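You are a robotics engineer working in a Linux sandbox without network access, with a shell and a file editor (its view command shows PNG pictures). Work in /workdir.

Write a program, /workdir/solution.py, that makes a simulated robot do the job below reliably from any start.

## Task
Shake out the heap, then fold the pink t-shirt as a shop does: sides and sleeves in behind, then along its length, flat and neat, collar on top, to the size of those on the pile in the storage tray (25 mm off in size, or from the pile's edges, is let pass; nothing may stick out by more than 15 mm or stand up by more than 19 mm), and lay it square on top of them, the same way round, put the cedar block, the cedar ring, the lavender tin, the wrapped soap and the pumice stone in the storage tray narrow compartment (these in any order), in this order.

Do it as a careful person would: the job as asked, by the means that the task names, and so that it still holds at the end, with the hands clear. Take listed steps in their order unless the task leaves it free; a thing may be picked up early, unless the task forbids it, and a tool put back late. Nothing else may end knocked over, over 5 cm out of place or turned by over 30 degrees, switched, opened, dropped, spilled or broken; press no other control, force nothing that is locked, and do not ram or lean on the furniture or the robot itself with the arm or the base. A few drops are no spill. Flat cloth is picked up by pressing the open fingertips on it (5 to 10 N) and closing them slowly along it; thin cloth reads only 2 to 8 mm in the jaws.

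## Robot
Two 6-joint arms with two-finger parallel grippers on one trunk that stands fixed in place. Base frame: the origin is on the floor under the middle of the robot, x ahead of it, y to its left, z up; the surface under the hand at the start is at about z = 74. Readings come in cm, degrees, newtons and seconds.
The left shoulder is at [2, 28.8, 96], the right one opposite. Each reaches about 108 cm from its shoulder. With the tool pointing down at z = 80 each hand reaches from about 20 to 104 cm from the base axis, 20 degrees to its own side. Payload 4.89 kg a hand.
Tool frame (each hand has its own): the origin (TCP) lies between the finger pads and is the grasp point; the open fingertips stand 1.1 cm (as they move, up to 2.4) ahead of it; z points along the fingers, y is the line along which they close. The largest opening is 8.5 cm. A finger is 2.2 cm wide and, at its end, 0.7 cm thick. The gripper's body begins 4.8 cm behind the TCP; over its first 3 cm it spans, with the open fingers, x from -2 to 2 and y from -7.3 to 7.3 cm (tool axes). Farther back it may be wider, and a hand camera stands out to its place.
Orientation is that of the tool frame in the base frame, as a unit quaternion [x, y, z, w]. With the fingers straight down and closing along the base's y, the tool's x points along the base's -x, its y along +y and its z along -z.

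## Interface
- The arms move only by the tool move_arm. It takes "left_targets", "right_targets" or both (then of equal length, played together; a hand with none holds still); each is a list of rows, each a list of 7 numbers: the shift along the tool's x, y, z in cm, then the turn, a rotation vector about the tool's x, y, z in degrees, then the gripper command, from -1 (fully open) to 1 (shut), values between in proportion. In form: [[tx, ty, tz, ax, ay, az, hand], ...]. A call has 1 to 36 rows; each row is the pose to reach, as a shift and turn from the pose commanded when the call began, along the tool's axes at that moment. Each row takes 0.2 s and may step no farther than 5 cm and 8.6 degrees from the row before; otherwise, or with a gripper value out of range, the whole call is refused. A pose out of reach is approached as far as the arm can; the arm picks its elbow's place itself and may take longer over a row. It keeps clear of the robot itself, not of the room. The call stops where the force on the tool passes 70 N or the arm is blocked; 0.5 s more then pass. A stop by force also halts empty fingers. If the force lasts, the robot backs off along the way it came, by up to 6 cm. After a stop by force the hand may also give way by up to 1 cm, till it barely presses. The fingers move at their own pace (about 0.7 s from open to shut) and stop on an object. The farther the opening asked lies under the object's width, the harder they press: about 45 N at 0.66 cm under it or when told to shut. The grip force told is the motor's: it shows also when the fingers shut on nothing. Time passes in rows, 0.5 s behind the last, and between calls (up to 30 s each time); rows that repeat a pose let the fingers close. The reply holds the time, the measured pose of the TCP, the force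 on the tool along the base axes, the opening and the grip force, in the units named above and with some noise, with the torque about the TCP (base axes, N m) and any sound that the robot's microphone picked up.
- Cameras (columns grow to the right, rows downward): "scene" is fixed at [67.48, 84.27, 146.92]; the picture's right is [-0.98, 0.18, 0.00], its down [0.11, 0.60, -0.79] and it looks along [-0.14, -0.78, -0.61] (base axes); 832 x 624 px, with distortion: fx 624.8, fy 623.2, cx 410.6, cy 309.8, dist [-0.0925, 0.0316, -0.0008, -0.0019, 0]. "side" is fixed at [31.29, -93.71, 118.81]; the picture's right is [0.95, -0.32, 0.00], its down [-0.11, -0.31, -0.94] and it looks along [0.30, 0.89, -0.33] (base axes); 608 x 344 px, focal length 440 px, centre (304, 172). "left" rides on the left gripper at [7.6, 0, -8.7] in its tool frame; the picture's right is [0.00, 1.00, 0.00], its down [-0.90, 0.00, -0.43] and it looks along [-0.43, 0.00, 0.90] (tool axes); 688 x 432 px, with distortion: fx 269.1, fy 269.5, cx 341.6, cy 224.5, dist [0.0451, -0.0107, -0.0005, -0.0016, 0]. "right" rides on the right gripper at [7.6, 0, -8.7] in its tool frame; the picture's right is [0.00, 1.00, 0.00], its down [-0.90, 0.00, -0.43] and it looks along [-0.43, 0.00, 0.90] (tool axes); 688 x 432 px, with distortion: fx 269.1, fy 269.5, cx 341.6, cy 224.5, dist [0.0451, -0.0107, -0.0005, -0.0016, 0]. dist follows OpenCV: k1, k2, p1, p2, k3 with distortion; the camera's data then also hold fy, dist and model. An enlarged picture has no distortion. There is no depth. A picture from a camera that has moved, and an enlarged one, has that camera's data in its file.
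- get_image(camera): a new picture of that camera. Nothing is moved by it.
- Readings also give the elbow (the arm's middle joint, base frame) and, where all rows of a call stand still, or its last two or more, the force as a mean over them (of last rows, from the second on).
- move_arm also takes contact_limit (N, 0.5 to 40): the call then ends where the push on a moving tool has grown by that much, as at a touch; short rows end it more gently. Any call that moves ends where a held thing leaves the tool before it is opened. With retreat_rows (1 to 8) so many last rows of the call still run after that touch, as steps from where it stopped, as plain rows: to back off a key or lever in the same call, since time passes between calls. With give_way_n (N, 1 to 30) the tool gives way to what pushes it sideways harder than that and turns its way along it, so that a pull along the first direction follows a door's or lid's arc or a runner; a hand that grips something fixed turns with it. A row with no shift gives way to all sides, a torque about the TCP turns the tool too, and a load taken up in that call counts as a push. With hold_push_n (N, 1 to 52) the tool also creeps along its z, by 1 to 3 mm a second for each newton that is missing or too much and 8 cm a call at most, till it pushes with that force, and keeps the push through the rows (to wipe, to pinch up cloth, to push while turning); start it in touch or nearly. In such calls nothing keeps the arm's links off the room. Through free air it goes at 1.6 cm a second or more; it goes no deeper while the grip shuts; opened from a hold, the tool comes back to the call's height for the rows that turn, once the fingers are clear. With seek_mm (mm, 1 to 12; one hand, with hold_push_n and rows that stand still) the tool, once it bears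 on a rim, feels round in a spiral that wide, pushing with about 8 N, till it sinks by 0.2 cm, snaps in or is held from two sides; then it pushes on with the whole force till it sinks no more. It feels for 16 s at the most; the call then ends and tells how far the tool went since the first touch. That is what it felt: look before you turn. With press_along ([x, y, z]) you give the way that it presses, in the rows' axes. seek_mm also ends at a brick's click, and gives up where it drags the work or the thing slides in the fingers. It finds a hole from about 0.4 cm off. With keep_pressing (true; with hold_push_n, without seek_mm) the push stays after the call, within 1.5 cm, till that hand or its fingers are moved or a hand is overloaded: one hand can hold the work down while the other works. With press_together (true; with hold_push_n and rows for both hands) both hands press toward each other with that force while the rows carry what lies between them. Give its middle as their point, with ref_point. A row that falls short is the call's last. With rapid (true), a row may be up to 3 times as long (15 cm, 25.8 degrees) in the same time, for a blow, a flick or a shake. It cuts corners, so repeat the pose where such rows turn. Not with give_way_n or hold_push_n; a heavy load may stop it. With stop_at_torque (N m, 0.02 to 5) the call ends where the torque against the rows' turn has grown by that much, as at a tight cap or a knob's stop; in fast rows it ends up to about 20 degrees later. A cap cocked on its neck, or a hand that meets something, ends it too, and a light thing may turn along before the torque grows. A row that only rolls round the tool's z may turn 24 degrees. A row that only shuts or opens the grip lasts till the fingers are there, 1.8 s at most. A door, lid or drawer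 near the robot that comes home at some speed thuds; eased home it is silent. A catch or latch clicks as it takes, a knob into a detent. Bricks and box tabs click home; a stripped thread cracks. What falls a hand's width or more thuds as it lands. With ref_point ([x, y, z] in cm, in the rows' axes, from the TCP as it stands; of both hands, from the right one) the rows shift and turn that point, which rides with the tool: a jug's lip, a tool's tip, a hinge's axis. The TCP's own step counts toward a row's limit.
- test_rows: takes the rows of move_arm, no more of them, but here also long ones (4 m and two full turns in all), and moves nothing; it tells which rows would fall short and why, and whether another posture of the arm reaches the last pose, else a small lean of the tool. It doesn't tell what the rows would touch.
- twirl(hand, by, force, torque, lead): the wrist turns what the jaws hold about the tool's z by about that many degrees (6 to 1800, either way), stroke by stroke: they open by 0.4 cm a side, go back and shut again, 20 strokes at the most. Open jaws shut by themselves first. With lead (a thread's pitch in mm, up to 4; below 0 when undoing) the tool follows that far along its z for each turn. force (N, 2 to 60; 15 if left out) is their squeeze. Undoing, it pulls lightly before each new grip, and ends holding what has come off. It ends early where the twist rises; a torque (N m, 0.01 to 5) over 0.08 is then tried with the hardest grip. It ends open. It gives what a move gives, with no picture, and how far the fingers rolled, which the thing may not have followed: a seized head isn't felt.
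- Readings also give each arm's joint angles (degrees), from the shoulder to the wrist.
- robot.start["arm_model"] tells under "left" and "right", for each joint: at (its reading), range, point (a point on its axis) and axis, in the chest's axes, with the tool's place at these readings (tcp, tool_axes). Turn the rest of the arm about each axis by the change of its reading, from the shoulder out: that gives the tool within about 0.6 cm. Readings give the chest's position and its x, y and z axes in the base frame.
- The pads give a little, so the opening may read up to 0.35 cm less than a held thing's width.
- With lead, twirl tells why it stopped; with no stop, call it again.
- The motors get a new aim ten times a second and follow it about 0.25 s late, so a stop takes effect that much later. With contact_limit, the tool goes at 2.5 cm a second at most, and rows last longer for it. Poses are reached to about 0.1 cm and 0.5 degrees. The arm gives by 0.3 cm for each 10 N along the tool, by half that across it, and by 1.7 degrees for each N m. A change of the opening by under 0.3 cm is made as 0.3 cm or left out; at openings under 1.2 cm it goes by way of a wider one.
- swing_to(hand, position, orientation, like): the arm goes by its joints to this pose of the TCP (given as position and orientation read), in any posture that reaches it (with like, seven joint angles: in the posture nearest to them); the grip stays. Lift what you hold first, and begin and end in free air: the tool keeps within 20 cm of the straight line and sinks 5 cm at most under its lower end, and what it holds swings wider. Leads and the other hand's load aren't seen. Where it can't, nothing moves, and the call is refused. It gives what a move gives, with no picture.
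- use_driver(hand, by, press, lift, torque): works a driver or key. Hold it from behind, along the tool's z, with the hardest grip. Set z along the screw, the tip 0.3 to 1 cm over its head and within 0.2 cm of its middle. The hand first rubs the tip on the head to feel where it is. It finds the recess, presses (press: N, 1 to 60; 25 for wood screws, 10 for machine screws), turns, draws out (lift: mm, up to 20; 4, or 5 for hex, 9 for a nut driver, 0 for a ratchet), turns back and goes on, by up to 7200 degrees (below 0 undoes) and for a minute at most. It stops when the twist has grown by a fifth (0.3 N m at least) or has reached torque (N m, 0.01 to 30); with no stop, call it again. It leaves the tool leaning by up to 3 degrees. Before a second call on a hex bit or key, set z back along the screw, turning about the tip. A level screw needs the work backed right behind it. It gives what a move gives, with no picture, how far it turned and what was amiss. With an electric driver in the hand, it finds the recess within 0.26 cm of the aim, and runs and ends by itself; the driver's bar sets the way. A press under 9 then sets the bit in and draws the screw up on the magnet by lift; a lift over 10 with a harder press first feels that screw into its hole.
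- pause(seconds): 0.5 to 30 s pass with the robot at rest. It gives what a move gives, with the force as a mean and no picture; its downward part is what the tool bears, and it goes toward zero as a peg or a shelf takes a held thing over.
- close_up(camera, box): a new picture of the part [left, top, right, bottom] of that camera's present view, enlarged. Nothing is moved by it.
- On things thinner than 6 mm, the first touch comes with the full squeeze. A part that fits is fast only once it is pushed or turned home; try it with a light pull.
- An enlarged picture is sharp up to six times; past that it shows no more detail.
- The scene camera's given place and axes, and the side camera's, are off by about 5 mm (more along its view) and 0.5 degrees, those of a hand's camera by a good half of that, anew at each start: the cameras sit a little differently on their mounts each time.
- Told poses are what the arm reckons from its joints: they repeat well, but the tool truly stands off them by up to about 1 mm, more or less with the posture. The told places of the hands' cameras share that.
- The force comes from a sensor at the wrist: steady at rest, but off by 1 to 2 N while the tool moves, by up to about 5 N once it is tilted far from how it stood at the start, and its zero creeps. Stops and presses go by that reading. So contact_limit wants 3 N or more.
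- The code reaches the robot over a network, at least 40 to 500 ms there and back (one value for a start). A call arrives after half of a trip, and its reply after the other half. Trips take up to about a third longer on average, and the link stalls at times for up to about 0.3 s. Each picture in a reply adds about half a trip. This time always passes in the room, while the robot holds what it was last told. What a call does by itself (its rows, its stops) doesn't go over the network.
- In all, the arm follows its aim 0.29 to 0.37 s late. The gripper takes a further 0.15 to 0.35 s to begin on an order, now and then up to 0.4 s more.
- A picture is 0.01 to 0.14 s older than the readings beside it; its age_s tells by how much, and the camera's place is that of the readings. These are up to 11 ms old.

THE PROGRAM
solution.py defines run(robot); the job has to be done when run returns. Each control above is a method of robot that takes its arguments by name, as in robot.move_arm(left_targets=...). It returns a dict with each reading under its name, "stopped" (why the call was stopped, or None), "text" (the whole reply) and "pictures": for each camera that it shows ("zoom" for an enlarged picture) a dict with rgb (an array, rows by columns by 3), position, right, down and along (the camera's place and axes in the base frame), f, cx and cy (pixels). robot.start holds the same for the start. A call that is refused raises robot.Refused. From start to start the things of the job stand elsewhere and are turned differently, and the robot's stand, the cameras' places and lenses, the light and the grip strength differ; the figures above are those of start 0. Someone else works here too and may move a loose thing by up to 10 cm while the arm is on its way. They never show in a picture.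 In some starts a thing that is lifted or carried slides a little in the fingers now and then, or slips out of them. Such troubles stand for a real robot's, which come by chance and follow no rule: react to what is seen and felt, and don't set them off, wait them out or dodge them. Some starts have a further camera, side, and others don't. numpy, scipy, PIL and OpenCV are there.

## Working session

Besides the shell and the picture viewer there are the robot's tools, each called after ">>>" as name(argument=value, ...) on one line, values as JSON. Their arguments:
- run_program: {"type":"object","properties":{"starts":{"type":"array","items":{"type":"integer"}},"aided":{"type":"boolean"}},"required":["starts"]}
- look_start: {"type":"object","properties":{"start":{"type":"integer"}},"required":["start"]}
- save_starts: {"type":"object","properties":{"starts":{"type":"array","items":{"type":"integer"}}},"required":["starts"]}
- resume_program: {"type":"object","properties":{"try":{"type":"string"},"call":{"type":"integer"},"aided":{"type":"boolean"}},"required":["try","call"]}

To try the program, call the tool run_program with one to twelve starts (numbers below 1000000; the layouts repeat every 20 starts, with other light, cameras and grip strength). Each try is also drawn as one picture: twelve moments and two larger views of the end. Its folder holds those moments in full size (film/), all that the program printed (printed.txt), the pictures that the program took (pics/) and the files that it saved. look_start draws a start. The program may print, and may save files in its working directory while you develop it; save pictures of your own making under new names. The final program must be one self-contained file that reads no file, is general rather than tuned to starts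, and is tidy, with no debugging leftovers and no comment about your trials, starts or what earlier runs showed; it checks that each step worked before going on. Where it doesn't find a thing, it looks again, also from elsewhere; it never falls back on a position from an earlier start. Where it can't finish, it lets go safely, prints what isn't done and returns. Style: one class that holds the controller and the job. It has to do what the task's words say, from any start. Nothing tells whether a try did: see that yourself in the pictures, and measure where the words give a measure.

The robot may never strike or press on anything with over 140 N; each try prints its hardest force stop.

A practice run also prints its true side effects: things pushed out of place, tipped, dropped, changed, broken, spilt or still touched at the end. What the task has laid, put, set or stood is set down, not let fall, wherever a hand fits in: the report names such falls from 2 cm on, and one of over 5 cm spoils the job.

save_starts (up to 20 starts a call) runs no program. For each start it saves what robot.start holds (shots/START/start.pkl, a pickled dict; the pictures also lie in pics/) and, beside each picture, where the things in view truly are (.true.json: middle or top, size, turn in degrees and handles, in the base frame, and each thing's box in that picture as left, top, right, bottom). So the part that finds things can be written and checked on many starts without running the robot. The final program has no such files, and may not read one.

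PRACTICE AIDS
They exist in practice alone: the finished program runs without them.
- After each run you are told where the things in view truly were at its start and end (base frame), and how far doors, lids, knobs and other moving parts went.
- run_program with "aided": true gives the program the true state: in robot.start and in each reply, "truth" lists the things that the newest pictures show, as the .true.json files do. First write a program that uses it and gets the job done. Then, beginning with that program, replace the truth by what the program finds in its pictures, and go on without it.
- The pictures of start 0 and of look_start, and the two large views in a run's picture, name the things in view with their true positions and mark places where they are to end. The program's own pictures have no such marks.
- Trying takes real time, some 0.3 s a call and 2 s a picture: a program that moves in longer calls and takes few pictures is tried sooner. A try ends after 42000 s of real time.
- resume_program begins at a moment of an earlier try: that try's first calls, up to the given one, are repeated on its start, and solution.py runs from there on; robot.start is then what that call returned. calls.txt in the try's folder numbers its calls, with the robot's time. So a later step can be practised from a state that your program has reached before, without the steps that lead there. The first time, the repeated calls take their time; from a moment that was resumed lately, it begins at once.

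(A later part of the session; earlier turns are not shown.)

```bash
cd /workdir && sed -n 800,1130p dev/main.py
```

```text
        half, slant = np.linalg.norm(across) / 2 + 0.3, 25.0
        start = np.array([*(spots["right"] + across / 2), self.wrap(self.bearing(across), 360, 90)])
        end = np.array([self.near + 26.0, self.tray_edge + 10.0, slant])
        yaws = {"left": min(start[2] - 10, 105), "right": np.clip(start[2] + 10, 110, 155)}
        leans = {"left": np.interp(spots["left"][0], (55, 80), (0, 16)),  # keep the right wrist off the left arm
                 "right": np.interp(spots["right"][1], (10, 35), (0, 20))}

        def at(centre, height, ahead=0.0):
            centre, z = centre + [*ahead * self.heading(slant + 77), 0], TABLE + height
            left, right = self.to_world(centre, [(half, 0), (-half, 0)])
            return {"left": self.pose("left", left, z, min(centre[2], 105), (np.interp(left[0], (62, 80), (0, 20)), 0)),
                    "right": self.pose("right", right, z, yaws["right"] + centre[2] - start[2], (-9, 17))}

        self.pinch({hand: self.pose(hand, spots[hand], TABLE, yaw, leans[hand] * self.heading(yaw), level=True)
                    for hand, yaw in yaws.items()}, 5.2)
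        self.move({**{hand: self.raised(hand, 16) for hand in SIDE}, "pace": 5.0},
                  *({**at(start + (end - start) * part, 16 + 60 * np.sqrt(part)), "pace": SWIFT}
                    for part in np.linspace(0.1, 1, 10)), *self.shake(at(end, 76)), {"rows": 2})
        self.move(at(end, 63, 3), at(end, 52, 15), at(end, 37, 31), {"rows": 1})
        self.holding.remove("right")
        corner = self.to_world(end, (HEM_CORNER[1], 3))
        clear = self.shifted(self.now("right"), (0, -10, 12))
        self.move({"open": {"right": OPEN}}, {"right": clear, "left": at(end, 30, 38)["left"]},
                  {"right": self.camera_over("right", corner - [4, 8], 48), "pace": SWIFT}, {})
        mask, points = self.cloth_in([self.photo("right")])
        if mask is None:
            raise RuntimeError("the hem is not found")
        spot, _ = self.tip_of(points[mask], points[mask] @ self.heading(slant - 45))
        if np.linalg.norm(spot - corner) > 18:
            raise RuntimeError("the hem did not hang free")
        spot = self.inset(mask, points, spot + self.heading(slant + 135))
        self.pinch({"right": self.touch("right", spot, slant + 90)}, 6.0, TWO_LAYERS)

    def lay_flat(self, left_yaw=INWARD["left"]):
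        """Let the shirt hang from one side, held at hem and shoulder, and lay it down toward the robot."""
        end, span = max(self.near + 5, 26), 50.0

        def at(x, height, slack=0.0):
            return self.apart(end + x, span - slack, height, yaws={**INWARD, "left": left_yaw})

        self.move({**{hand: self.raised(hand, 20) for hand in SIDE}, "pace": 6.0}, {**at(48, 68), "pace": 6.0},
                  {"rows": 2})
        span = self.stretch(15)
        self.move(at(48, 68, 4), *self.shake(at(48, 68, 4)), at(57, 64), {"rows": 2}, at(52, 47), at(29, 26),
                  at(6, 6), {**at(0, 1.5), "pace": 3.0})
        self.release(SIDE)

    @staticmethod
    def shoulder_line(across):
        return np.interp(across, (COLLAR[-1][1], SHOULDER[1]), (COLLAR[-1][0], SHOULDER[0]))

    def collar_to(self, across):
        """The outline from the nape to this far out on a shoulder, and the same leading in on the other side."""
        half = COLLAR + [(self.shoulder_line(across), across)]
        return half, [(along, -out) for along, out in half[:0:-1]]

    def fit_part(self, mask, points, line, side, anchor, guess, shift, turn):
        """Fit a part of the shirt's outline, mirrored where side is -1, whose point anchor lies near guess.

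        Gives the place of the shirt as this part tells it (the middle of its hem), and the mean miss."""
        line = (np.array(line) - anchor) * (1, side)
        place, misses = self.fit(mask, points, self.outline(line[::side]), np.array(guess), shift, turn)
        place[:2] = self.to_world(place, np.multiply(anchor, (-1, -side)))
        return place, np.minimum(np.abs(misses), 3).mean()

    def fit_collar(self, mask, points, nape, yaw, across=12.0):
        half, other_half = self.collar_to(across)
        return self.fit_part(mask, points, other_half + half, 1, NAPE, (*nape, yaw), 7.5, 16)

    def free_shoulders(self, mask, points):
        """If the shirt lies folded on its diagonal with both shoulders free: where each hand is to pinch one."""
        cloth, line = points[mask], self.collar_to(18.0)[1] + COLLAR + SLEEVE
        guess = (np.percentile(cloth[:, 0], 1), cloth[:, 1].mean(), 135.0)
        place, miss = self.fit_part(mask, points, line, 1, SHOULDER, guess, 18, 28)
        place, collar_miss = self.fit_collar(mask, points, self.to_world(place, NAPE), place[2], 16.0)
        local = self.to_local(place, cloth)
        sleeves = local[local[:, 0] > 46, 1]
        if miss > 1.1 or collar_miss > 0.4 or min(sleeves.max(initial=0), -sleeves.min(initial=0)) < 28:
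            return None
        spots = {hand: self.to_world(place, (self.shoulder_line(16.5) - 2.0, -16.5 * SIDE[hand])) for hand in SIDE}
        return {hand: self.inset(mask, points, spots[hand], 1.5) for hand in SIDE}

    def match_spread(self, mask, points):
        """Places of a shirt whose hem is toward the tray, as its whole far side and as its collar tell it, or None."""
        cloth, line = points[mask], self.collar_to(13.0)[1] + COLLAR + SLEEVE + SIDE_AND_HEM
        nape, area = cloth[cloth[:, 1] > cloth[:, 1].max() - 3].mean(0), mask.sum() / 16
        whole, miss = self.fit_part(mask, points, line, -1, NAPE, (*nape, 90.0), 9, 16)
        flat = miss < 0.85 and area > 2400
        collar, miss = self.fit_collar(mask, points, *((self.to_world(whole, NAPE), whole[2]) if flat else (nape, 92)))
        if flat:
            return whole, collar if miss < 0.3 else whole
        return None, collar if miss < np.interp(area, (2300, 2600), (0.25, 0.45), left=0.0) else None

    def far_line(self, mask, points, whole, collar, across):
        """The spots on the hem and on the shoulder at this distance from the centre line, on the far side."""
        def along(place):
            local = self.to_local(place, points[mask])
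            return local[np.abs(local[:, 1] + 13.0) < 0.5, 0]

        slope = self.shoulder_line(13.0) - self.shoulder_line(across)
        shoulder = self.to_world(collar, (along(collar).max(initial=NAPE[0] - 8) - slope - 2.6, -across))
        if whole is None:
            hem = self.tip_of(points[mask], points[mask] @ self.heading(collar[2] - 135))[0]
        else:
            hem = self.to_world(whole, (along(whole).min(initial=8) + 2.6, -across))
        return self.inset(mask, points, hem), self.inset(mask, points, shoulder)

    def neckband(self, picture, place, z, along, across):
        """How plainly both edges of the deep front neckband show, and where, near the nape of a shirt at place."""
        rings = self.grid((-1.2, 3.5), (-1.0, 5.4), 0.1)
        arcs = (rings[..., :1] + (7.7, 6.5)) * np.moveaxis(self.heading(180 + 10 * rings[..., 1]), 0, -1)
        scores = []
        for shift in self.grid(along, across, 0.4).reshape(-1, 2):
            light = self.tones([picture], self.to_world(place, arcs + shift + (NAPE[0] + 1.4, 0)), z)[..., 2]
            sectors = cv2.resize(np.nan_to_num(light), (4, len(light)), interpolation=cv2.INTER_AREA)
            dips = (sectors[:-14] + sectors[14:]) / 2 - sectors[7:-7]
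            scores.append((np.sort([*dips[3:8].max(0), *dips[25:31].max(0)])[1], *shift))
        return max(scores)

    def face_up(self, picture, *places):
        return max(self.neckband(picture, place, TABLE + 0.4, (-1.6, 1.7), (-1.6, 1.7))[0] for place in places) > 0.036

    def shake_out(self):
        """Bring the shirt to lie flat and face up, its hem toward the tray; gives the ends of its far fold line."""
        turns = 0
        while self.readings["clock"] < PATIENCE:
            mask, points, pictures = self.view_cloth()
            whole, collar = self.match_spread(mask, points)
            if whole is not None and self.face_up(pictures["left"], whole, collar):
                return self.far_line(mask, points, whole, collar, (self.size[1] + LOOP) / 2)
            side = None if collar is None else self.far_line(mask, points, whole, collar, 20.5)
            if side and turns < 4 and 52 < np.linalg.norm(side[0] - side[1]) < 66:
                turns += 1
                self.pinch_line(*side)
                self.lay_flat()
            elif shoulders := self.free_shoulders(mask, points):
                self.shake_by_shoulders(shoulders)
                self.lay_flat(left_yaw=0.0)
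            elif mask.sum() / 16 < 800:
                turns = 0
                self.unravel(self.take_lowest(self.grab_heap(points[mask].mean(0)), bunched=True), 2)
            else:
                turns = 0
                self.unravel(self.grab_tip(mask, points), 1 if mask.sum() / 16 > 1300 else 3)
        raise RuntimeError("the shirt does not come to lie flat")

    def unravel(self, hand, times):
        """Take the lowest tip so many times, to get to two tips that lie opposite, and lay the shirt out by them."""
        for _ in range(times):
            hand = self.take_lowest(hand)
        self.lay_diagonal()

    # ---------------------------------------------------------------- folding

    def fold_first_side(self, hem, shoulder):
        """Let the shirt hang from its far fold line, and lay it down toward the robot: face down, the flap on top."""
        end, slack = self.near + 9.5, np.linalg.norm(hem - shoulder)

        def at(x, height, lean=0.0, span=slack + 3.2):
            return self.apart(end + x, span, height, lean, y=max(self.middle - 1, self.tray_edge + 36.6))

        self.pinch_line(hem, shoulder)
        self.move({**{hand: self.raised(hand, 22) for hand in SIDE}, "pace": 6.0},
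                  {**at(46, 56, 0, slack), "pace": 6.0}, {**at(50, 53), "pace": 2.5}, {"rows": 2})
        self.move({**at(45, 47), "pace": 3.0}, at(38, 35), at(8, 7.5, 20), {**at(3, 3, 20), "pace": 2.0},
                  {**at(0, 1.2, 20), "pace": GENTLE}, at(0, 1.2, 20, slack))
        self.release(SIDE, 3.0)

    def fold_second_side(self, place, mask, points):
        """Carry the far hem corner and the far sleeve over onto the back, to leave a strip as wide as the pile."""
        stations, edges = self.long_edges(place, points[mask])
        slope, offset = np.polyfit(stations, edges[1], 1)
        if np.abs(edges[1] - offset - slope * stations).max() > 2:
            raise RuntimeError("the first side did not fold in cleanly")
        fold = np.array([*self.to_world(place, (0, offset - self.size[1])), place[2] + np.degrees(slope)])
        out, local = self.heading(fold[2] - 90), self.to_local(fold, points[mask])
        hem = local[np.abs(local[:, 1] + 3) < 1, 0].min()
        corner = local[np.abs(local[:, 0] - hem - 2.6) < 0.5, 1].min()
        tip = self.to_world(fold, (hem + SLEEVE[2][0], self.size[1] / 2 - SLEEVE[2][1]))
        by_sleeve, miss = self.fit_part(mask, points, SLEEVE, -1, SLEEVE[2], (*tip, fold[2]), 6, 20)
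        if miss > 0.7 or abs(by_sleeve[2] - fold[2]) > 19 or not 4 < -corner < 15:
            raise RuntimeError("the second side does not lie flat")
        rims = {"left": self.to_world(by_sleeve, (53.3, -33.8)), "right": self.to_world(fold, (hem + 2.4, corner))}
        yaws = {hand: INWARD[hand] + self.bearing(out) for hand in SIDE}
        depth = self.pinch_edge(lambda inside, lean: {
            hand: self.pose(hand, rims[hand] - out * inside, TABLE + 0.1, yaws[hand], -out * lean, level=True)
            for hand in SIDE}, 4.6, TWO_LAYERS)

        def at(part, rise, lean, pull=0.7):
            """Poses at this part of each hand's own way from the fold line, and this part of it in height."""
            poses = {}
            for hand, rim in rims.items():
                flap = (rim - fold[:2]) @ out - depth
                spot = rim - out * (depth + flap * (1 - part) + LOOP * min(part, 0)) + (0, pull * SIDE[hand])
                poses[hand] = self.pose(hand, spot, TABLE + 1.5 + flap * rise, yaws[hand], out * lean)
            return poses

        self.move({**at(0.7, 0.4, 0), "pace": 2.5}, {**at(0.0, 0.7, 15), "pace": 2.5},
                  {**at(-0.7, 0.3, 30), "pace": 2.5}, {**at(-1.0, 0.0, 35), "pace": GENTLE}, at(-1.0, 0.0, 35, 0.0))
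        self.release(SIDE, 3.0)
        cuff = self.to_world(by_sleeve, np.multiply(SLEEVE[2:], (1, -1)))
        self.uncurl_cuff(*(cuff - np.outer(2 * (cuff - fold[:2]) @ out - LOOP, out)))

    def uncurl_cuff(self, tip, corner):
        """Pin the folded-in sleeve with one finger, and with the other sweep out the cuff that the grip has curled."""
        yaw, tilt = self.bearing(corner - tip), 9.0
        way = self.heading(yaw - 90)

        def at(opening, height):
            spot = 0.6 * tip + 0.4 * corner + (opening / 2 - 6.5) * way
            z = TABLE + height + opening / 2 * np.radians(tilt) - self.drawn_in(opening)
            return {"left": self.pose("left", spot, z, self.wrap(yaw, 180, -90), tilt * way, level=True),
                    "open": {"left": opening}}

        self.move({**at(1.4, 9), "pace": SWIFT}, at(1.4, 3), {**at(1.4, 0.9), "pace": 1.0})
        self.move({"rows": 3}, *(at(opening, 0.9) for opening in np.linspace(2.1, 8.2, 10)), {}, hold_push_n=5)
        self.move({"left": self.raised("left", 5), "pace": 2.5}, {"left": self.raised("left", 14)})

    def abreast(self, place, along, half, z, lean=0.0, level=False):
        """Poses side by side, this far along from a place, with the jaws along it and the fingers leaning that way."""
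        centre, across = self.to_world(place, (along, 0)), self.heading(place[2] - 90)
        x, y = centre + across * half
        aside = np.clip(0.9 * (-y - 20) + 1.5 * (38 - x) + 0.25 * max(lean * across[1] * -1, 0), 0, 28)
        apart = {"left": (-aside - 12 * across[0], -aside / 3), "right": (0, 0)}  # keeps the arms off each other
        return {hand: self.pose(hand, centre + across * half * SIDE[hand], z, place[2] - 90,
                                lean * self.heading(place[2]) + apart[hand], level) for hand in SIDE}

    def end_of(self, place, cloth, end):
        """The place of the middle of a folded shirt's hem (end -1) or shoulder line (1), and half a grip's span."""
        local = self.to_local(place, cloth) * (end, 1)
        across = local[np.abs(local[:, 0].max() - 9 - local[:, 0]) < 1.5, 1]
        middle, half = (across.min() + across.max()) / 2, min(np.ptp(across) / 2 - 3.2, 12.0)
        left, right = (end * local[np.abs(local[:, 1] - middle - side) < 0.5, 0].max() for side in (half, -half))
        skew = np.clip(np.degrees((right - left) / (2 * half)), -6, 6) if end < 0 else 0.0
        return np.array([*self.to_world(place, ((left + right) / 2, middle)), place[2] + skew]), half

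    def measure_folded(self, guess, length):
        """Look at the folded shirt; gives its place, its size, its mask and its grid."""
        mask, points, _ = self.view_cloth()
        place, size = self.measure_fold(guess, points[mask])
        _, edges = self.long_edges(place, points[mask])
        if np.abs(edges[1] - edges[-1] - self.size[1]).max() > 6 or abs(size[0] - length) > 6:
            raise RuntimeError("the shirt did not fold to the pile's size")
        return place, size, mask, points

    def fold_hem(self, strip, size, mask, points):
        """Draw the strip to where both hands reach its collar end, and carry its hem over onto the shoulders."""
        hem, half = self.end_of(strip, points[mask], -1)
        top, _ = self.end_of(strip, points[mask], 1)
        top[:2] = self.to_world(top, (size[0] / 2 - self.to_local(strip, top)[0], 0))
        nape = self.to_world(top, (NAPE[0] - COLLAR[2][0], 0))
        before = self.to_world(self.fit_collar(mask, points, nape, strip[2])[0], NAPE)
        gap = self.to_local(self.tray, self.to_world(hem, [(0, half), (0, -half)]))[:, 1].min() - TRAY_SIZE[1] / 2
        depth = self.pinch_edge(lambda inside, lean: self.abreast(hem, inside, half, TABLE + 0.2, lean, True),
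                                5.0, 0.45, outside=min(0.7, gap - 2.3))
        flap = size[0] - self.size[0] - depth
        drag = max(top[1] - max(self.near + 9.0, self.tray_edge + self.size[0] + 3.5), 0.0)
        crease = np.array([*self.to_world(hem, (depth + flap - drag, 0)), strip[2]])
        half += 0.4
        self.move({**self.abreast(crease, drag - flap + 2.5, half, TABLE + 9), "pace": 2.5},
                  {**self.abreast(crease, 2.5 - flap, half, TABLE + 9), "pace": 3.0},
                  {**self.abreast(crease, -0.6 * flap, half, TABLE + 0.7 * flap), "pace": 3.0},
                  {**self.abreast(crease, -0.1 * flap, half, TABLE + 0.85 * flap), "pace": 3.0},
                  {**self.abreast(crease, 0.35 * flap, half, TABLE + 0.65 * flap), "pace": 3.0}, {"rows": 2})
        mask, points = self.cloth_in([self.photo("right")])
        after = before - drag * self.heading(strip[2])
        if mask is not None:
            collar, miss = self.fit_collar(mask, points, after, strip[2])
            after = self.to_world(collar, NAPE) if miss < 0.45 else after
        top[:2] += after - before
        end = max(flap - self.size[0] - 2.5 * LOOP, -8.2 - depth / 2)  # the next grip has to reach the hem
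        lean = np.interp(top[1] - self.near, (9, 14), (-25, -15))
        self.move({**self.abreast(top, end - 7, half, TABLE + 8, lean + 5), "pace": 3.0},
                  {**self.abreast(top, end - 2, half, TABLE + 3.5, lean), "pace": 2.0},
                  {**self.abreast(top, end, half, TABLE + 2.0, lean), "pace": GENTLE})
        self.release(SIDE, 3.0)

    def fold(self, hem, shoulder):
        """Fold the flat shirt, sides first; gives its place, its size, its mask and its grid."""
        place = np.array([self.near + 21, self.middle, 90.0])
        self.fold_first_side(hem, shoulder)
        self.fold_second_side(place, *self.view_cloth()[:2])
        self.fold_hem(*self.measure_folded(place, COLLAR[2][0] + 1))
        return self.measure_folded(place, self.size[0])

    # ---------------------------------------------------------------- the pile

    def lay_on_pile(self, bundle, size, mask, points):
        """Pick the folded shirt up by its shoulders and hem, and lay it on the pile face up, its fold first."""
        edge, half = self.end_of(bundle, points[mask], 1)
        self.travel(**self.abreast(edge, -5, half, TABLE + 18))
        depth = self.pinch_edge(lambda inside, lean: self.abreast(edge, -inside, half, TABLE + 0.4, -lean, True),
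                                OPEN, 0.8, outside=0.3)
        hang = self.to_local(bundle, edge)[0] - depth + size[0] / 2
        start = np.array([*self.to_world(edge, (-depth - 0.8 * hang, 0)), edge[2]])
        end = np.array([*self.to_world(self.pile, (1.2 - size[0] / 2, 0)), self.wrap(self.pile[2] + 180, 360, edge[2])])
        high, half = PILE_TOP + hang + 4, half + 0.3
        legs = [{**self.abreast(start, 0.6 * hang, half, TABLE + 0.4 * hang), "pace": 2.5},
                {**self.abreast(start, 0, half, high), "pace": 3.5}]
        for part in np.sin(np.linspace(0, np.pi / 2, 19)[1:]) ** 2:
            legs.append({**self.abreast(start + (end - start) * part, 0, half, high), "pace": 2 * SWIFT})
        self.move(*legs, {"rows": 3})
        legs = [{**self.abreast(end, 0, half, PILE_TOP + hang + 1), "pace": 2.0}]
        for part in np.linspace(0, 1, 15)[1:]:
            z = PILE_TOP + hang + 1 - (hang - 1) * part
            legs.append(self.abreast(end, -hang * part, half, z, 25 * part))
        self.move(*legs)
        self.release(SIDE, 4.0)

    def draw_shoulders(self, shorts):
        """Press shut fingertips on the shoulders and draw each toward its place, to take up curl and slack."""
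        line = np.array([*self.to_world(self.pile, (self.size[0] / 2 - SHOULDER_DROP, 0)), self.pile[2] + 180])

        def at(part, z):
            behind = {hand: short + 2.2 - part * np.clip(short - 0.4, 0, 3) for hand, short in shorts.items()}
            return {hand: self.abreast(line, behind[hand], 10.0, PILE_TOP + z)[hand] for hand in SIDE}

        self.move({**at(0, 20), "open": dict.fromkeys(SIDE, SHUT), "pace": SWIFT}, at(0, 4),
                  {**at(0, 0.9), "pace": 1.0})
        self.move({"rows": 4}, {**at(1, 0.9), "rows": 7}, {}, hold_push_n=4)
        self.move({**{hand: self.raised(hand, 6) for hand in SIDE}, "pace": 2.0})

    def view_pile(self):
        """The uppermost shirt in the tray: its points in the pile's own axes, and their heights."""
        aside = self.pose("left", (48, self.middle - 15), max(TABLE + 25, self.now("left")[2]), self.now("left")[3])
        self.move({"left": aside, "right": self.raised("right", 6), "pace": SWIFT})
        pictures = []
        for side in (3.5, -3.5):
            self.travel(right=self.camera_over("right", self.pile[:2] + (side, side + 1), 58, back=9.5))
            pictures.append(self.photo("right"))
        return self.read_pile(pictures)
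```

```bash
cd /workdir && sed -n 1130,1400p dev/main.py
```

```text
        return self.read_pile(pictures)

    def read_pile(self, pictures):
        local = self.grid((-26, 26), (-22, 22))
        points = self.to_world(self.pile, local)
        heights, scores = self.relief(pictures, points, np.arange(TABLE, PILE_TOP + 9, 0.25), 6)
        tops = [self.top_shirt(picture, points, PILE_TOP + 1) for picture in pictures]
        if any(top is None for top in tops):
            raise RuntimeError("no shirt is seen in the tray")
        heights = TABLE + cv2.medianBlur((4 * (heights - TABLE) * (scores > 0.5)).astype("u1"), 7) / 4
        return local[tops[0] & tops[1]], heights[tops[0] & tops[1]]

    def judge_pile(self, level):
        """How far the laid shirt's shoulders fall short of the pile's, its worst other edge, and its highest hump."""
        def reach(axis, end, stations):
            return np.array([(end * cloth[np.abs(cloth[:, 1 - axis] - station) < 0.5, axis]).max(initial=0.0)
                             for station in stations])

        cloth, heights = self.view_pile()
        length, width = self.size / 2
        inner = (np.abs(cloth) < (length - 3, width - 2)).all(1)
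        if inner.sum() < 8 * self.size.prod() or np.median(heights[inner]) < level + 0.9:
            raise RuntimeError("the shirt has not come to lie on the pile")
        edges = [reach(0, -1, (-9, 0, 9)) - length, *(reach(1, end, (-13, -4, 5)) - width for end in (1, -1))]
        hump = np.percentile(heights[inner], 99) - np.median(heights[inner])
        cloth = cloth[heights > level + 0.7]
        centre = (reach(1, 1, (2, 5, 8)) - reach(1, -1, (2, 5, 8))).mean() / 2
        shorts = {hand: length - SHOULDER_DROP - reach(0, 1, centre + side * np.array([11.0, 12.0])).max()
                  for hand, side in SIDE.items()}
        return shorts, np.abs(edges).max(), hump

    def neaten(self, level):
        """Draw the shoulders of the shirt on the pile into place; tells whether the shirt can be left so."""
        shorts, askew, hump = self.judge_pile(level)
        for enough in (1.2, 2.3, 2.8):
            if enough < max(shorts.values()) < 9 and askew < 3.5:
                self.draw_shoulders(shorts)
                shorts, askew, hump = self.judge_pile(level)
        return max(*shorts.values(), askew, hump) < 3.5

    def take_back(self, level):
        """If the shirt lies on the pile, lift it off and lay it out on the table again."""
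        cloth, heights = self.view_pile()
        inner = (np.abs(cloth) < self.pile_size / 2 - 4).all(1) & (heights > level + 0.9)
        if inner.sum() > 1000:
            best = np.linalg.norm(cloth[inner] - cloth[inner].mean(0), axis=1).argmin()
            spot, z = self.to_world(self.pile, cloth[inner][best]), PILE_TOP + (heights[inner][best] - level) / 2
            self.travel(left=self.rest("left"))
            self.pinch({"right": self.touch("right", spot, INWARD["right"], z)}, 6.0)
            self.move({"right": self.raised("right", 30)})
            self.unravel(self.take_lowest("right", bunched=True), 2)

    def do_shirt(self):
        """Shake out, fold and lay the shirt, starting afresh from however it lies after a step that went wrong."""
        level = None  # of the bare pile, from when the shirt is carried there
        for _ in range(8):
            try:
                if level is not None:
                    self.take_back(level)
                    level = None
                folded = self.fold(*self.shake_out())
                self.find_pile()
                level = np.median(self.view_pile()[1])
                self.lay_on_pile(*folded)
                if self.neaten(level):
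                    self.undone.remove("the t-shirt")
                    return
                print("folding the shirt: it does not lie neatly on the pile")
            except (RuntimeError, ValueError) as trouble:
                print("folding the shirt:", trouble)
                self.let_go()
            if self.readings["clock"] > PATIENCE:
                break
        raise RuntimeError("the shirt could not be folded and laid on the pile")

    # ---------------------------------------------------------------- the small things

    @property
    def compartment(self):
        return np.array([*self.to_world(self.tray, (0, COMPARTMENT_OFFSET)), self.tray[2]])

    def beyond(self, name, place, points):
        """How far points lie outside a thing that stands at a place."""
        _, length, width, _ = THINGS[name]
        local = np.abs(self.to_local(place, points))
        if length == width:
            return np.linalg.norm(local, axis=-1) - length / 2
        return (local - (length / 2, width / 2)).max(-1)

    def spot_thing(self, name, picture, centre, reach):
        """The best match for a thing within reach of centre: its score, its place, and the level that it stands on."""
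        look, length, width, height = THINGS[name]
        cell = 0.12
        points = self.grid(centre[0] + np.array([-reach, reach]), centre[1] + np.array([-reach, reach]), cell)
        tones = self.tones([picture], points, BOARD_TOP + height)
        inside = self.within(self.compartment, COMPARTMENT_SIZE, points, -0.4)
        possible = (points[..., 0] > self.near + 1) & (points[..., 0] < self.far - 1)
        if look == "cream":
            possible &= inside | ~self.within(self.tray, TRAY_SIZE, points, 1.0)
            possible &= self.tub is None or ~self.within(self.tub, TUB_SIZE, points, 3.0)
        likeness = self.likeness(tones, look, inside) * possible
        window = self.grid((-40, 41), (-40, 41), 1) * cell

        def match(yaw):
            beyond = self.beyond(name, np.array([0, 0, yaw]), window)
            top = np.clip(0.5 - beyond / cell, 0, 1) * (beyond > -RING_WALL if "ring" in name else 1)
            rest = np.clip(0.5 - (beyond - 0.8) / cell, 0, 1) - top
            scores = cv2.filter2D(likeness, -1, top / top.sum() - rest / rest.sum(), borderType=cv2.BORDER_CONSTANT)
            return scores.max(), *points[np.unravel_index(scores.argmax(), scores.shape)], yaw

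        best = match(self.tray[2])
        if length != width:
            best = max(map(match, max(map(match, range(0, 180, 12)))[3] + np.arange(-7.5, 8, 1.5)))
        place = np.array(best[1:])
        around = np.abs(self.beyond(name, place, points) - 1.0) < 0.5
        if self.coloured(tones, "slate")[around].mean() > 0.3:
            return best[0], place, BOARD_TOP
        return best[0], place, TRAY_FLOOR if self.within(self.tray, TRAY_SIZE, place[:2]) else TABLE

    def locate_things(self, set_down):
        """Look into the compartment, at the board and, if need be, round about; gives the places of the things.

        A thing that the hand has felt come to rest in the compartment is there, unless it is plainly seen elsewhere."""
        board = self.to_world(self.tray, (TRAY_SIZE[0] / 2 + 12, 4))
        best = {name: (PLAIN, set_down[name]) if name in set_down else (LIKE, None) for name in THINGS}
        for count, centre in enumerate((self.compartment[:2], board, board + [0, 20], board - [0, 18], self.tray[:2])):
            self.travel(right=self.camera_over("right", centre, 38, back=9.5))
            picture = self.photo("right")
            for name in THINGS:
                best[name] = max(best[name], self.spot_thing(name, picture, centre, 23)[:2], key=lambda match: match[0])
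            seen = {name: match for name, match in best.items() if match[1] is not None}
            places = {name: place for name, (score, place) in seen.items() if not any(
                better > score and np.linalg.norm(other[:2] - place[:2]) < 1.5 for better, other in seen.values())}
            if count and len(places) == len(THINGS):
                break
        return {**set_down, **places}

    def stowed(self, name, place):
        corners = self.to_world(place, self.corners(np.array(THINGS[name][1:3])))
        return self.within(self.compartment, COMPARTMENT_SIZE, corners, 0.8).all()

    def free_slot(self, name, others, way):
        """The first spot this way along the compartment with room for the fingers, else the roomiest; and its room."""
        length, width = THINGS[name][1:3]
        slots = way * np.arange(length - COMPARTMENT_SIZE[0], COMPARTMENT_SIZE[0] - length, 0.2) / 2
        room = (COMPARTMENT_SIZE[0] - length) / 2 - np.abs(slots)
        for other, place in others.items():
            corners = self.to_local(self.compartment, self.to_world(place, self.corners(np.array(THINGS[other][1:3]))))
            low, high = corners.min(0), corners.max(0)
            if max(low[1], -high[1]) < width / 2 + 0.5:
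                room = np.minimum(room, np.maximum(low[0] - slots, slots - high[0]) - length / 2)
        best = np.minimum(room, FINGER_ROOM).argmax()
        return self.to_world(self.compartment, (slots[best], 0)), room[best]

    def choose_grip(self, name, place, others, room, failures):
        """The grip that keeps the fingers clearest: its yaw, its span, and its yaw in the compartment."""
        _, length, width, _ = THINGS[name]
        lengthwise, crosswise = self.tray[2] + 90, self.tray[2]
        if length == width:
            grips = [(yaw, length, lengthwise if room > 1.4 else crosswise) for yaw in (90, 70, 110, 45, 20, 0, -25)]
        else:
            grips = [(place[2] + 90, length, lengthwise)] * int(room > 1.4) + [(place[2], width, crosswise)]

        def clearance(grip):
            finger = self.grid((-1.1, 1.2), (grip[1] / 2 + 0.9, grip[1] / 2 + 2.2), 0.55).reshape(-1, 2)
            fingers = self.to_world(np.array([*place[:2], grip[0]]), np.vstack([finger, -finger]))
            walls = [np.abs((np.abs(self.to_local(box, fingers)) - np.divide(size, 2)).max(-1)) - 0.3
                     for box, size in ((self.tray, TRAY_SIZE), (self.compartment, COMPARTMENT_SIZE))]
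            return min(1.0, np.min(walls + [self.beyond(other, at, fingers) for other, at in others.items()]))

        grips.sort(key=clearance, reverse=True)
        yaw, span, final_yaw = grips[failures // 2 % len(grips)]
        return clearance((yaw, span)), self.wrap(yaw, 180, 45), span, final_yaw

    def carry_thing(self, name, others, rough, failures):
        """Look at a thing closely, take it, and set it down lengthwise in the compartment; gives its place there."""
        self.travel(right=self.camera_over("right", rough[:2], 24, back=9.5))
        score, place, foot = self.spot_thing(name, self.photo("right"), rough, 12)
        if score < LIKE:
            raise RuntimeError("it is no longer where it was seen")
        goal, room = self.free_slot(name, others, -1 if failures % 3 == 2 else 1)
        _, yaw, span, final_yaw = self.choose_grip(name, place, others, room, failures)
        entry, clear = self.to_world(self.compartment, (COMPARTMENT_SIZE[0] / 2 + 7, 0)), TRAY_RIM + 1.6

        def at(xy, height, angle=final_yaw):
            return {"right": self.pose("right", xy, height + 0.5 - self.drawn_in(span), angle, level=True)}

        def carry(start, end):
            self.move({**at(start[0], clear, start[1]), "pace": GENTLE}, {**at(entry, clear), "pace": 3.5},
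                      {**at(end[0], clear, end[1]), "pace": 3.5}, {})
            if self.readings["right_grip_force"] < 5:
                raise RuntimeError("it has slipped out of the fingers")

        def lower(xy, height, angle):
            self.move({**at(xy, height + 1.0, angle), "pace": 0.5}, {**at(xy, height - 0.1, angle), "pace": 0.15},
                      contact_limit=5, may_stop=True)
            return self.now("right")[2] - at(xy, height)["right"][2] < 1.55

        self.move({**at(place, foot + 5, yaw), "open": {"right": span + 1.8}, "pace": SWIFT}, {})
        score, latest, _ = self.spot_thing(name, self.photo("right"), place, 8)
        if score > LIKE and np.linalg.norm(latest[:2] - place[:2]) > 1.5:
            raise RuntimeError("it has been moved")
        self.move({**at(place, foot, yaw), "pace": 0.5}, contact_limit=8)
        self.move({"open": {"right": span - 0.45}}, {"rows": 2})
        if not span - 0.41 < self.width("right") < span + 0.9 or self.readings["right_grip_force"] < 5:
            raise RuntimeError("the fingers did not get hold of it")
        carry((place, yaw), (goal, final_yaw))
        if not lower(goal, TRAY_FLOOR, final_yaw):
            carry((goal, final_yaw), (place, yaw))
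            lower(place, foot, yaw)
            raise RuntimeError("something is in its way in the compartment")
        self.move({"open": {"right": span + 0.7}}, {**at(goal, clear + 3), "pace": GENTLE})
        return np.array([*goal, self.tray[2]])

    def do_things(self):
        """Carry one thing after another, the freest first, until all are seen to lie in the compartment."""
        self.travel(left=self.rest("left"))
        if not any(self.read_tray(*view) for view in self.tray_views()):
            print("the tray's rim is partly hidden: going by where it was last seen")
        failures, set_down = dict.fromkeys(THINGS, 0), {}
        for _ in range(20):
            places = self.locate_things(set_down)
            outside = [name for name in places if not self.stowed(name, places[name])]
            self.undone = [f"the {name}" for name in THINGS if name in outside or name not in places]
            if not outside:
                break

            def others(name):
                return {other: place for other, place in places.items() if other != name}

            def difficulty(name):
                return failures[name] - self.choose_grip(name, places[name], others(name), FINGER_ROOM, 0)[0]

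            name = min(outside, key=difficulty)
            try:
                set_down.pop(name, None)
                set_down[name] = self.carry_thing(name, others(name), places[name], failures[name])
            except RuntimeError as trouble:
                print(f"putting the {name} away:", trouble)
                failures[name] += 1
                self.move({"open": {"right": min(self.opening["right"] + 1.2, OPEN)}},
                          {"right": self.raised("right", 8), "pace": GENTLE}, may_stop=True)

    # ---------------------------------------------------------------- the job

    def do_job(self):
        self.survey()
        self.clear_tub()
        self.do_shirt()
        self.do_things()

    def withdraw(self):
        if self.tray is not None:
            self.travel(**{hand: self.rest(hand) for hand in SIDE})

    def run(self):
        for part in (self.do_job, self.return_tub, self.withdraw):
            try:
                part()
            except (RuntimeError, ValueError, self.robot.Refused) as trouble:
                print("stopped:", trouble)
                self.let_go()
        print("not done: " + ", ".join(self.undone) if self.undone else "the job is done")


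def run(robot):
    ShirtJob(robot).run()
```

```bash
cd /workdir && cat dev/wrap.py dev/x9.py
```

```text
# ======================================================================= development only
import time, json, traceback, builtins
_log = open("log.txt", "w")
_T0 = time.time()


def print(*a):
    builtins.print(*a, file=_log, flush=True)


def fmt(v):
        if "rgb" in v:
            return "pic"
        return "{" + " ".join(f"{k}:{fmt(x)}" for k, x in v.items() if k not in ("rgb", "tones")) [:300] + "}"
    if isinstance(v, (list, tuple)):
        return "(" + " ".join(map(fmt, v)) + ")"
    if isinstance(v, np.ndarray):
        return "[" + " ".join(f"{x:.1f}" for x in v.ravel()) + "]" if v.size < 10 and v.dtype.kind in 'fi' else f"<{v.shape}>"
    if isinstance(v, (float, np.floating)):
        return f"{v:.3f}" if abs(v) < 1 else f"{v:.1f}"
    return str(v)


STARTS = np.array([[54.5, 13.38, 108.55], [61.09, 15.64, 110.04], [55.78, 5.69, 103.56], [57.25, 19.49, 106.69], [62.82, 15.59, 102.21], [54.45, 13.5, 106.48], [52.14, 20.66, 108.48], [55.82, 4.96, 106.48], [55.04, 10.57, 108.28], [55.0, 11.04, 104.44], [53.74, 16.17, 108.2], [55.04, 10.64, 108.45], [55.9, 4.27, 102.39], [55.35, 8.63, 102.94], [54.61, 12.3, 102.64], [56.49, 21.81, 109.39], [63.46, 25.85, 111.45], [55.75, 5.6, 106.07], [59.71, 21.68, 111.01], [56.08, 0.16, 107.53]])


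class Dev(ShirtJob):
    def __init__(self, robot):
        super().__init__(robot)
        self.layout = int(np.linalg.norm(STARTS - robot.start["left_position"], axis=1).argmin())
        self.mock = robot.start.get("mock")
        self.calls = 0
        self.T = None

    def send(self, tracks, options):
        out = super().send(tracks, options)
        self.calls += 1
        L = self.readings
        print(f"   {time.time()-_T0:.0f}s c{L['clock']:.1f} #{self.robot.n if self.mock else self.calls} n{len(next(iter(tracks.values())))} {fmt(options) if options else ''} {(out or '')[:70]}",
              *[f"| {h[0]} {fmt(self.now(h))} e{np.linalg.norm(self.now(h)[:3]-tracks[h][-1][:3]):.1f} F{fmt(np.array(L[h+'_wrist_force']))} w{L[h+'_gripper_width']} g{L[h+'_grip_force']:.0f}" for h in tracks],
              [l for l in L.get("text", "").split("\n") if "ound" in l] or "")
        self.note(L)
        return out

    def note(self, L):
        for t in L.get("truth") or []:
            if t["name"] == "pink t-shirt" and t != self.T:
                self.T = t
                print("        T", fmt([np.array(p) for p in t["own_corners"] + [t["neck"]]]), {k: v for k, v in t.items() if k not in ("own_corners", "neck", "name", "box", "corners")})

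    def photo(self, hand):
        L = self.robot.get_image(camera=hand)
        self.calls += 1
        self.note(L)
        self.things = {t["name"]: t for t in L.get("truth") or []}
        print(f"   photo #{self.calls} {hand}")
        return dict(self.develop(L["pictures"][hand]), shut=hand in self.holding)

    def zoom(self, hand, place, size, z):
        picture = self.photo(hand)
        u, v, _ = self.project(picture, self.to_world(place, self.corners(size)), z)
        box = [int(max(u.min(), 0)), int(max(v.min(), 0)), int(min(u.max(), 687)), int(min(v.max(), 431))]
        self.robot.close_up(camera=hand, box=box)
        self.calls += 1

    def snap(self, *cams):
        for c in cams:
            if not self.mock:
                try:
                    self.note(self.robot.get_image(camera=c))
                    self.calls += 1
                    if c in SIDE:
                        print(f"   photo #{self.calls} snap")
                except Exception:
                    pass

    def mock_flat(self, s=-1):
        c = self.robot.c
        c.x = np.c_[max(self.near + 5, 26) + 21 + s * -c.uv[:, 0], self.middle + s * (c.uv[:, 1] - 33), 74.3 + 0 * c.uv[:, 0]]
        c.v[:] = 0

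    def check(self, name):
        pass


def traced(name):
    inner = getattr(Dev, name)
    static = isinstance(ShirtJob.__dict__.get(name), staticmethod)

    def outer(self, *a, **k):
        if name != "fit_part":
            print(f"> {name}", fmt(a), fmt(k) if k else "")
        self.check(name)
        out = inner(*a, **k) if static else inner(self, *a, **k)
        if out is not None:
            print(f"< {name}", fmt(out), fmt(self.tub) if name == "read_tub" else "")
        if name.startswith("match_"):
            print("   area", a[0].sum() / 16)
        return out
    setattr(Dev, name, outer)


for _n in """survey find_tray find_pile find_tub read_tub move_tub view_cloth pinch release let_go grab_heap heap_top take_lowest stretch lay_diagonal lay_flat
 free_shoulders match_spread neckband far_line grab_tip shake_by_shoulders pinch_line pinch_tip fold_first_side fold_second_side uncurl_cuff fit_part end_of
 measure_folded fold_hem measure_fold lay_on_pile draw_shoulders view_pile judge_pile neaten take_back locate_things carry_thing free_slot""".split():
    if hasattr(Dev, _n):
        traced(_n)


def run(robot):
    job = Job(robot)
    try:
        job.run()
    except Exception as e:
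        print(traceback.format_exc())
        builtins.print("EXC", repr(e)[:150])
    builtins.print(f"clock {job.readings['clock']:.0f} real {time.time()-_T0:.0f}")



class Enough(Exception):
    pass


class Job(Dev):
    filming = False
    flips = 0
    looks = 0
    lifted = None

    def check(self, name):
        if not self.mock and name in ("take_lowest", "lay_flat") and time.time() - _T0 > (8000 if name == "take_lowest" else 10000):
            raise Enough(name)

    # ---- mock hooks
    def grab_heap(self, *a):
        hand = super().grab_heap(*a)
        if self.mock:
            self.robot.c.pin[hand] = tuple(v[:1] for v in self.robot.c.pin[hand])
        return hand

    def lay_diagonal(self):
        super().lay_diagonal()
        if self.mock:
            self.mock_flat(1)

    def lay_flat(self, *a, **k):
        super().lay_flat(*a, **k)
        if self.mock:
            self.mock_flat(1)

    def face_up(self, *a):
        self.flips += 1
        out = super().face_up(*a)
        return self.flips > 1 if self.mock else out

    def judge_pile(self, *a):
        if self.mock:
            self.view_pile()
            self.looks += 1
            return (dict(left=3.0, right=4.5) if self.looks < 2 else dict(left=0.3, right=2.6) if self.looks < 3 else dict(left=1.0, right=1.0), 1.0, 1.0)
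        return super().judge_pile(*a)

    def spot_thing(self, name, picture, centre, reach):
        if self.mock:
            t = self.robot.T[name]
            return 0.9 * (np.abs(np.array(t["centre"][:2]) - centre[:2]).max() < reach), np.array([*t["centre"][:2], t["yaw"] if t["size"][0] > t["size"][1] + .5 else t["yaw"] + 90 if t["size"][1] > t["size"][0] + .5 else 0.0]), BOARD_TOP
        out = super().spot_thing(name, picture, centre, reach)
        t = self.things.get(name)
        if out[0] > 0.35 or reach < 20:
            print("   spot", name, reach, fmt(out), "true", t and (t["centre"], t.get("yaw")))
        return out

    def carry_thing(self, name, *a):
        if self.mock:
            self.lifted = name
        out = super().carry_thing(name, *a)
        if self.mock:
            self.robot.T[name].update(centre=self.now("right")[:3].tolist(), yaw=self.tray[2] + (0 if self.robot.T[name]["size"][0] >= self.robot.T[name]["size"][1] else 90))
            self.lifted = None
        return out

    def send(self, tracks, options):
        out = super().send(tracks, options)
        if self.mock and self.lifted and self.opening["right"] < THINGS[self.lifted][1]:
            self.readings = dict(self.readings, right_grip_force=19, right_gripper_width=self.opening["right"] + 0.45)
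        return out

    # ---- filming and trials
    def move(self, *legs, **k):
        out = super().move(*legs, **k)
        if self.holding and self.filming:
            self.snap("scene")
        return out

    def lay_on_pile(self, *a):
        self.filming = True
        return super().lay_on_pile(*a)

    def shake_by_shoulders(self, *a):
        self.filming = True
        try:
            super().shake_by_shoulders(*a)
        finally:
            self.filming = False

    def measure_folded(self, guess, length):
        mask, points, _ = self.view_cloth()
        place, size = self.measure_fold(guess, points[mask])
        _, edges = self.long_edges(place, points[mask])
        print("   widths", np.round(edges[1] - edges[-1], 1)[::2])
        if (np.abs(edges[1] - edges[-1] - self.size[1]).max() > 6 or abs(size[0] - length) > 6) and not self.mock:
            raise RuntimeError("the shirt did not fold to the pile's size")
        return place, size, mask, points

    def view_pile(self):
        if self.mock:
            self.read_pile = lambda pictures: (np.zeros((5, 2)), np.full(5, 78.0))
        out = super().view_pile()
        if not self.mock:
            self.zoom("right", self.pile, (46, 38), PILE_TOP + 2)
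            self.snap("scene", "side")
        return out

    def uncurl_cuff(self, *a):
        self.snap("scene")
        if not self.mock:
            self.filming = False
        super().uncurl_cuff(*a)
        self.snap("scene")

    def neaten(self, level):
        self.filming = False
        print("   level", level)
        try:
            good = super().neaten(level)
            if self.mock or time.time() - _T0 < 12500:
                print("   PAT")
                line = np.array([*self.to_world(self.pile, (self.size[0] / 2, 0)), self.pile[2] + 180])
                at = lambda z, behind: self.abreast(line, behind, 9.0, PILE_TOP + z)
                self.travel(**at(20, 28))
                for behind in (29,):
                    self.move({**at(7, behind), "open": dict.fromkeys(SIDE, 6.0)})
                    self.move({**at(0.0, behind), "pace": 0.5}, contact_limit=8, may_stop=True)
                    self.move({"rows": 3}, {**at(7, behind), "pace": 2.0})
                self.judge_pile(level)
        except RuntimeError as e:
            print("   neaten:", e)
            good = False
        print("   good", good)
        return good or time.time() - _T0 > 8000

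    def take_back(self, level):
        if not self.mock and time.time() - _T0 > 9000:
            raise Enough("take_back")
        super().take_back(level)

    def do_shirt(self):
        print(self.near, self.far, self.left_edge, fmt(self.pile), fmt(self.pile_size), fmt(self.tray))
        try:
            super().do_shirt()
        except Enough as e:
            builtins.print("capped", e)
            self.filming = False
            self.let_go()
        self.filming = False
```

```bash
cd /workdir && cat dev/t22.py dev/t23.py dev/t20.py dev/ed.py dev/cases.py | head -200; ls runs
```

```text
"""spread matching on all views after lays"""
from cases import *
from main import *
import pickle,os
def pic(J,p): return dict(J.develop({a:b for a,b in load(p).items() if not isinstance(b,str)}),shut=False)
def collect():
    out=[]
    for d in sorted(glob.glob('runs/01[2-9]_*')+glob.glob('runs/02*')):
        try: L=open(d+'/log.txt').read().split('\n')
        except: continue
        last=None; tags=[]
        for l in L:
            if l.startswith('> lay_flat'): last='first' if 'left_yaw' in l else 'turn'
            elif l.startswith('> fold_first'): last='fold'
            elif l.startswith(('> lay_diag','> fold_second','> let_go','> fold_hem')): last='diag' if 'diag' in l else None
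            elif l.startswith('> view_cloth'): tags.append(last); last=None
        P=photos(d); ks=[k for k in range(len(P)-1) if P[k][0]=='view_cloth' and 'left' in P[k][1] and P[k+1][0]=='view_cloth']
        out+=[(t,d,P[k][3],P[k][1],P[k+1][1],P[k+1][2]) for t,k in zip(tags,ks) if t]
    return out
def get(kinds):
    for t,d,n,a,b,T in collect():
        if t in kinds:
            J=job(d)
            if J is None: continue
            pics=[pic(J,a),pic(J,b)]; mask,points=J.cloth_in(pics)
            yield t,d[-3:].strip('t')+n,J,pics,mask,points,T
if __name__=='__main__':
  for t,name,J,pics,mask,points,T in get(sys.argv[1:]):
    cloth=points[mask]; nape=cloth[cloth[:,1]>cloth[:,1].max()-3].mean(0)
    line=J.collar_to(13.0)[1]+COLLAR+SLEEVE+SIDE_AND_HEM
    whole,miss=J.fit_part(mask,points,line,-1,NAPE,(*nape,90.0),9,16)
    H=T[:2][T[:2,0].argmax()]
    collar,cm=J.fit_collar(mask,points,J.to_world(whole,NAPE),whole[2])
    print(f"{t:5} {name:8} area {mask.sum()/16:.0f} miss {miss:.2f} yaw {whole[2]:.0f} H {np.round(J.to_local(whole,H),1)} z{H[2]:.1f} N {np.round(J.to_local(whole,T[4]),1)} | collar {cm:.2f} yaw {collar[2]:.0f} N {np.round(J.to_local(collar,T[4]),1)} apart {np.linalg.norm(whole[:2]-collar[:2]):.1f} neck {max(J.neckband(pics[0],p,TABLE+.4,(-1.6,1.7),(-1.6,1.7))[0] for p in (whole,collar)):.3f}")
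from t22 import *
for t,name,J,pics,mask,points,T in get(sys.argv[1:]):
    cloth=points[mask]; nape=cloth[cloth[:,1]>cloth[:,1].max()-3].mean(0)
    lines=[J.collar_to(13.0)[1]+J.collar_to(19.0)[0],[(32,23.7),HEM_CORNER,(0,0),(0,-10)]]
    place,misses=J.fit(mask,points,J.outline(*[((np.array(l)-NAPE)*(1,-1))[::-1] for l in lines]),np.array([*nape,92.]),12,16)
    place[:2]=J.to_world(place,(-NAPE[0],0)); whole=place; miss=np.minimum(np.abs(misses),3).mean()
    H=T[:2][T[:2,0].argmax()]
    collar,cm=J.fit_collar(mask,points,J.to_world(whole,NAPE),whole[2])
    print(f"{t:5} {name:8} area {mask.sum()/16:.0f} miss {miss:.2f} yaw {whole[2]:.0f} H {np.round(J.to_local(whole,H),1)} z{H[2]:.1f} N {np.round(J.to_local(whole,T[4]),1)} | collar {cm:.2f} yaw {collar[2]:.0f} N {np.round(J.to_local(collar,T[4]),1)} apart {np.linalg.norm(whole[:2]-collar[:2]):.1f}")
from cases import *
from main import *
for d in ['runs/015_start42','runs/015_start56','runs/016_start75','runs/016_start79','runs/017_start80','runs/017_start82','runs/017_start96']:
    for name,J,pics,T in cases([d]):
        m,G=J.cloth_in(pics.values()); a=m.sum()/16
        if not (1700<a<2000 or 950<a<1150): continue
        c=G[m]; guess=np.array([J.near+21,J.middle,90.])
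        if np.ptp(c[:,0])>36: continue
        place,size=J.measure_fold(guess,c)
        s=f'{name} {place.round(1)} {size.round(1)}'
        for end in ((-1,1) if a>1500 else (1,)):
            p,h=J.end_of(place,c,end); s+=f' | {p.round(1)} h{h:.1f}'
            if end<0: s+=' gap %.1f'%(J.to_local(J.tray, J.to_world(p, [(0, h), (0, -h)]))[:, 1].min() - TRAY_SIZE[1] / 2)
            else:
                col,miss=J.fit_collar(m,G,J.to_world(p,(0.5,0)),place[2]); s+=f' collar {J.to_local(p,J.to_world(col,NAPE)).round(1)} {col[2]:.1f} {miss:.2f}'
        print(s)
def edit(path):
    class E:
        def __init__(e): e.s=open(path).read()
        def between(e,a,b,new):
            i=e.s.index(a); j=e.s.index(b,i); e.s=e.s[:i]+new+e.s[j:]
        def rep(e,a,b):
            assert e.s.count(a)==1,(e.s.count(a),a); e.s=e.s.replace(a,b)
        def save(e): open(path,'w').write(e.s)
    return E()
"""all view_cloth pairs of given runs as (name, job, pictures, truth)"""
import sys,re,glob,pickle; sys.path.insert(0,'/workdir/dev')
from views import *
import main
def job(d):
    J=main.ShirtJob.__new__(main.ShirtJob); J.holding=set(); J.tub=None
    for l in open(d+'/log.txt'):
        m=re.match(r'([\d.]+) ([\d.]+) ([\d.]+) \[(.*?)\] \[(.*?)\] \[(.*?)\]',l)
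        if m:
            J.near,J.far,J.left_edge=map(float,m.groups()[:3]); J.pile,J.pile_size,J.tray=(np.array(g.split(),float) for g in m.groups()[3:])
            J.tub=np.array([J.far-12.1,J.middle-14,180.]); return J
def cases(dirs):
    for d in dirs:
        J=job(d) or job('runs/009_'+d.split('_')[-1]); P=photos(d)
        for k in range(len(P)-1):
            if P[k][0]=='view_cloth' and 'left' in P[k][1] and P[k+1][0]=='view_cloth':
                pics={h:dict(J.develop({a:b for a,b in load(P[k+i][1]).items() if not isinstance(b,str)}),shut=False) for i,h in enumerate(('left','right'))}
                yield d.split('/')[-1].replace('_start','s')[1:]+P[k][3],J,pics,P[k+1][2]
def shirt_view(J,pic,place,l=(44,72),w=(-30,30),res=.15):
    G=J.grid(l,w,res)[::-1,::-1]; u,v,_=J.project(pic,J.to_world(place,G),74.4)
    return cv2.remap(pic['rgb'],u,v,cv2.INTER_LINEAR)
002_start0
003_start11
003_start13
003_start14
003_start15
003_start17
003_start18
003_start19
003_start2
003_start3
003_start4
003_start6
003_start7
004_start0
004_start10
004_start15
004_start3
004_start7
004_start8
005_start0
005_start1
005_start12
005_start19
005_start2
005_start5
006_start16
006_start27
006_start33
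006_start4
006_start48
006_start9
007_start0
007_start1
007_start16
007_start19
007_start2
007_start9
008_start0
008_start1
008_start15
008_start2
008_start7
008_start9
009_start0
009_start1
009_start15
009_start2
009_start7
009_start9
010_start7
011_start7
012_start7
013_start7
014_start21
014_start22
014_start29
014_start35
014_start36
014_start39
015_start41
015_start42
015_start49
015_start55
015_start56
015_start59
016_start61
016_start63
016_start68
016_start74
016_start75
016_start79
017_start80
017_start82
017_start85
017_start87
017_start90
017_start96
018_start101
018_start103
018_start109
018_start113
018_start114
018_start117
```

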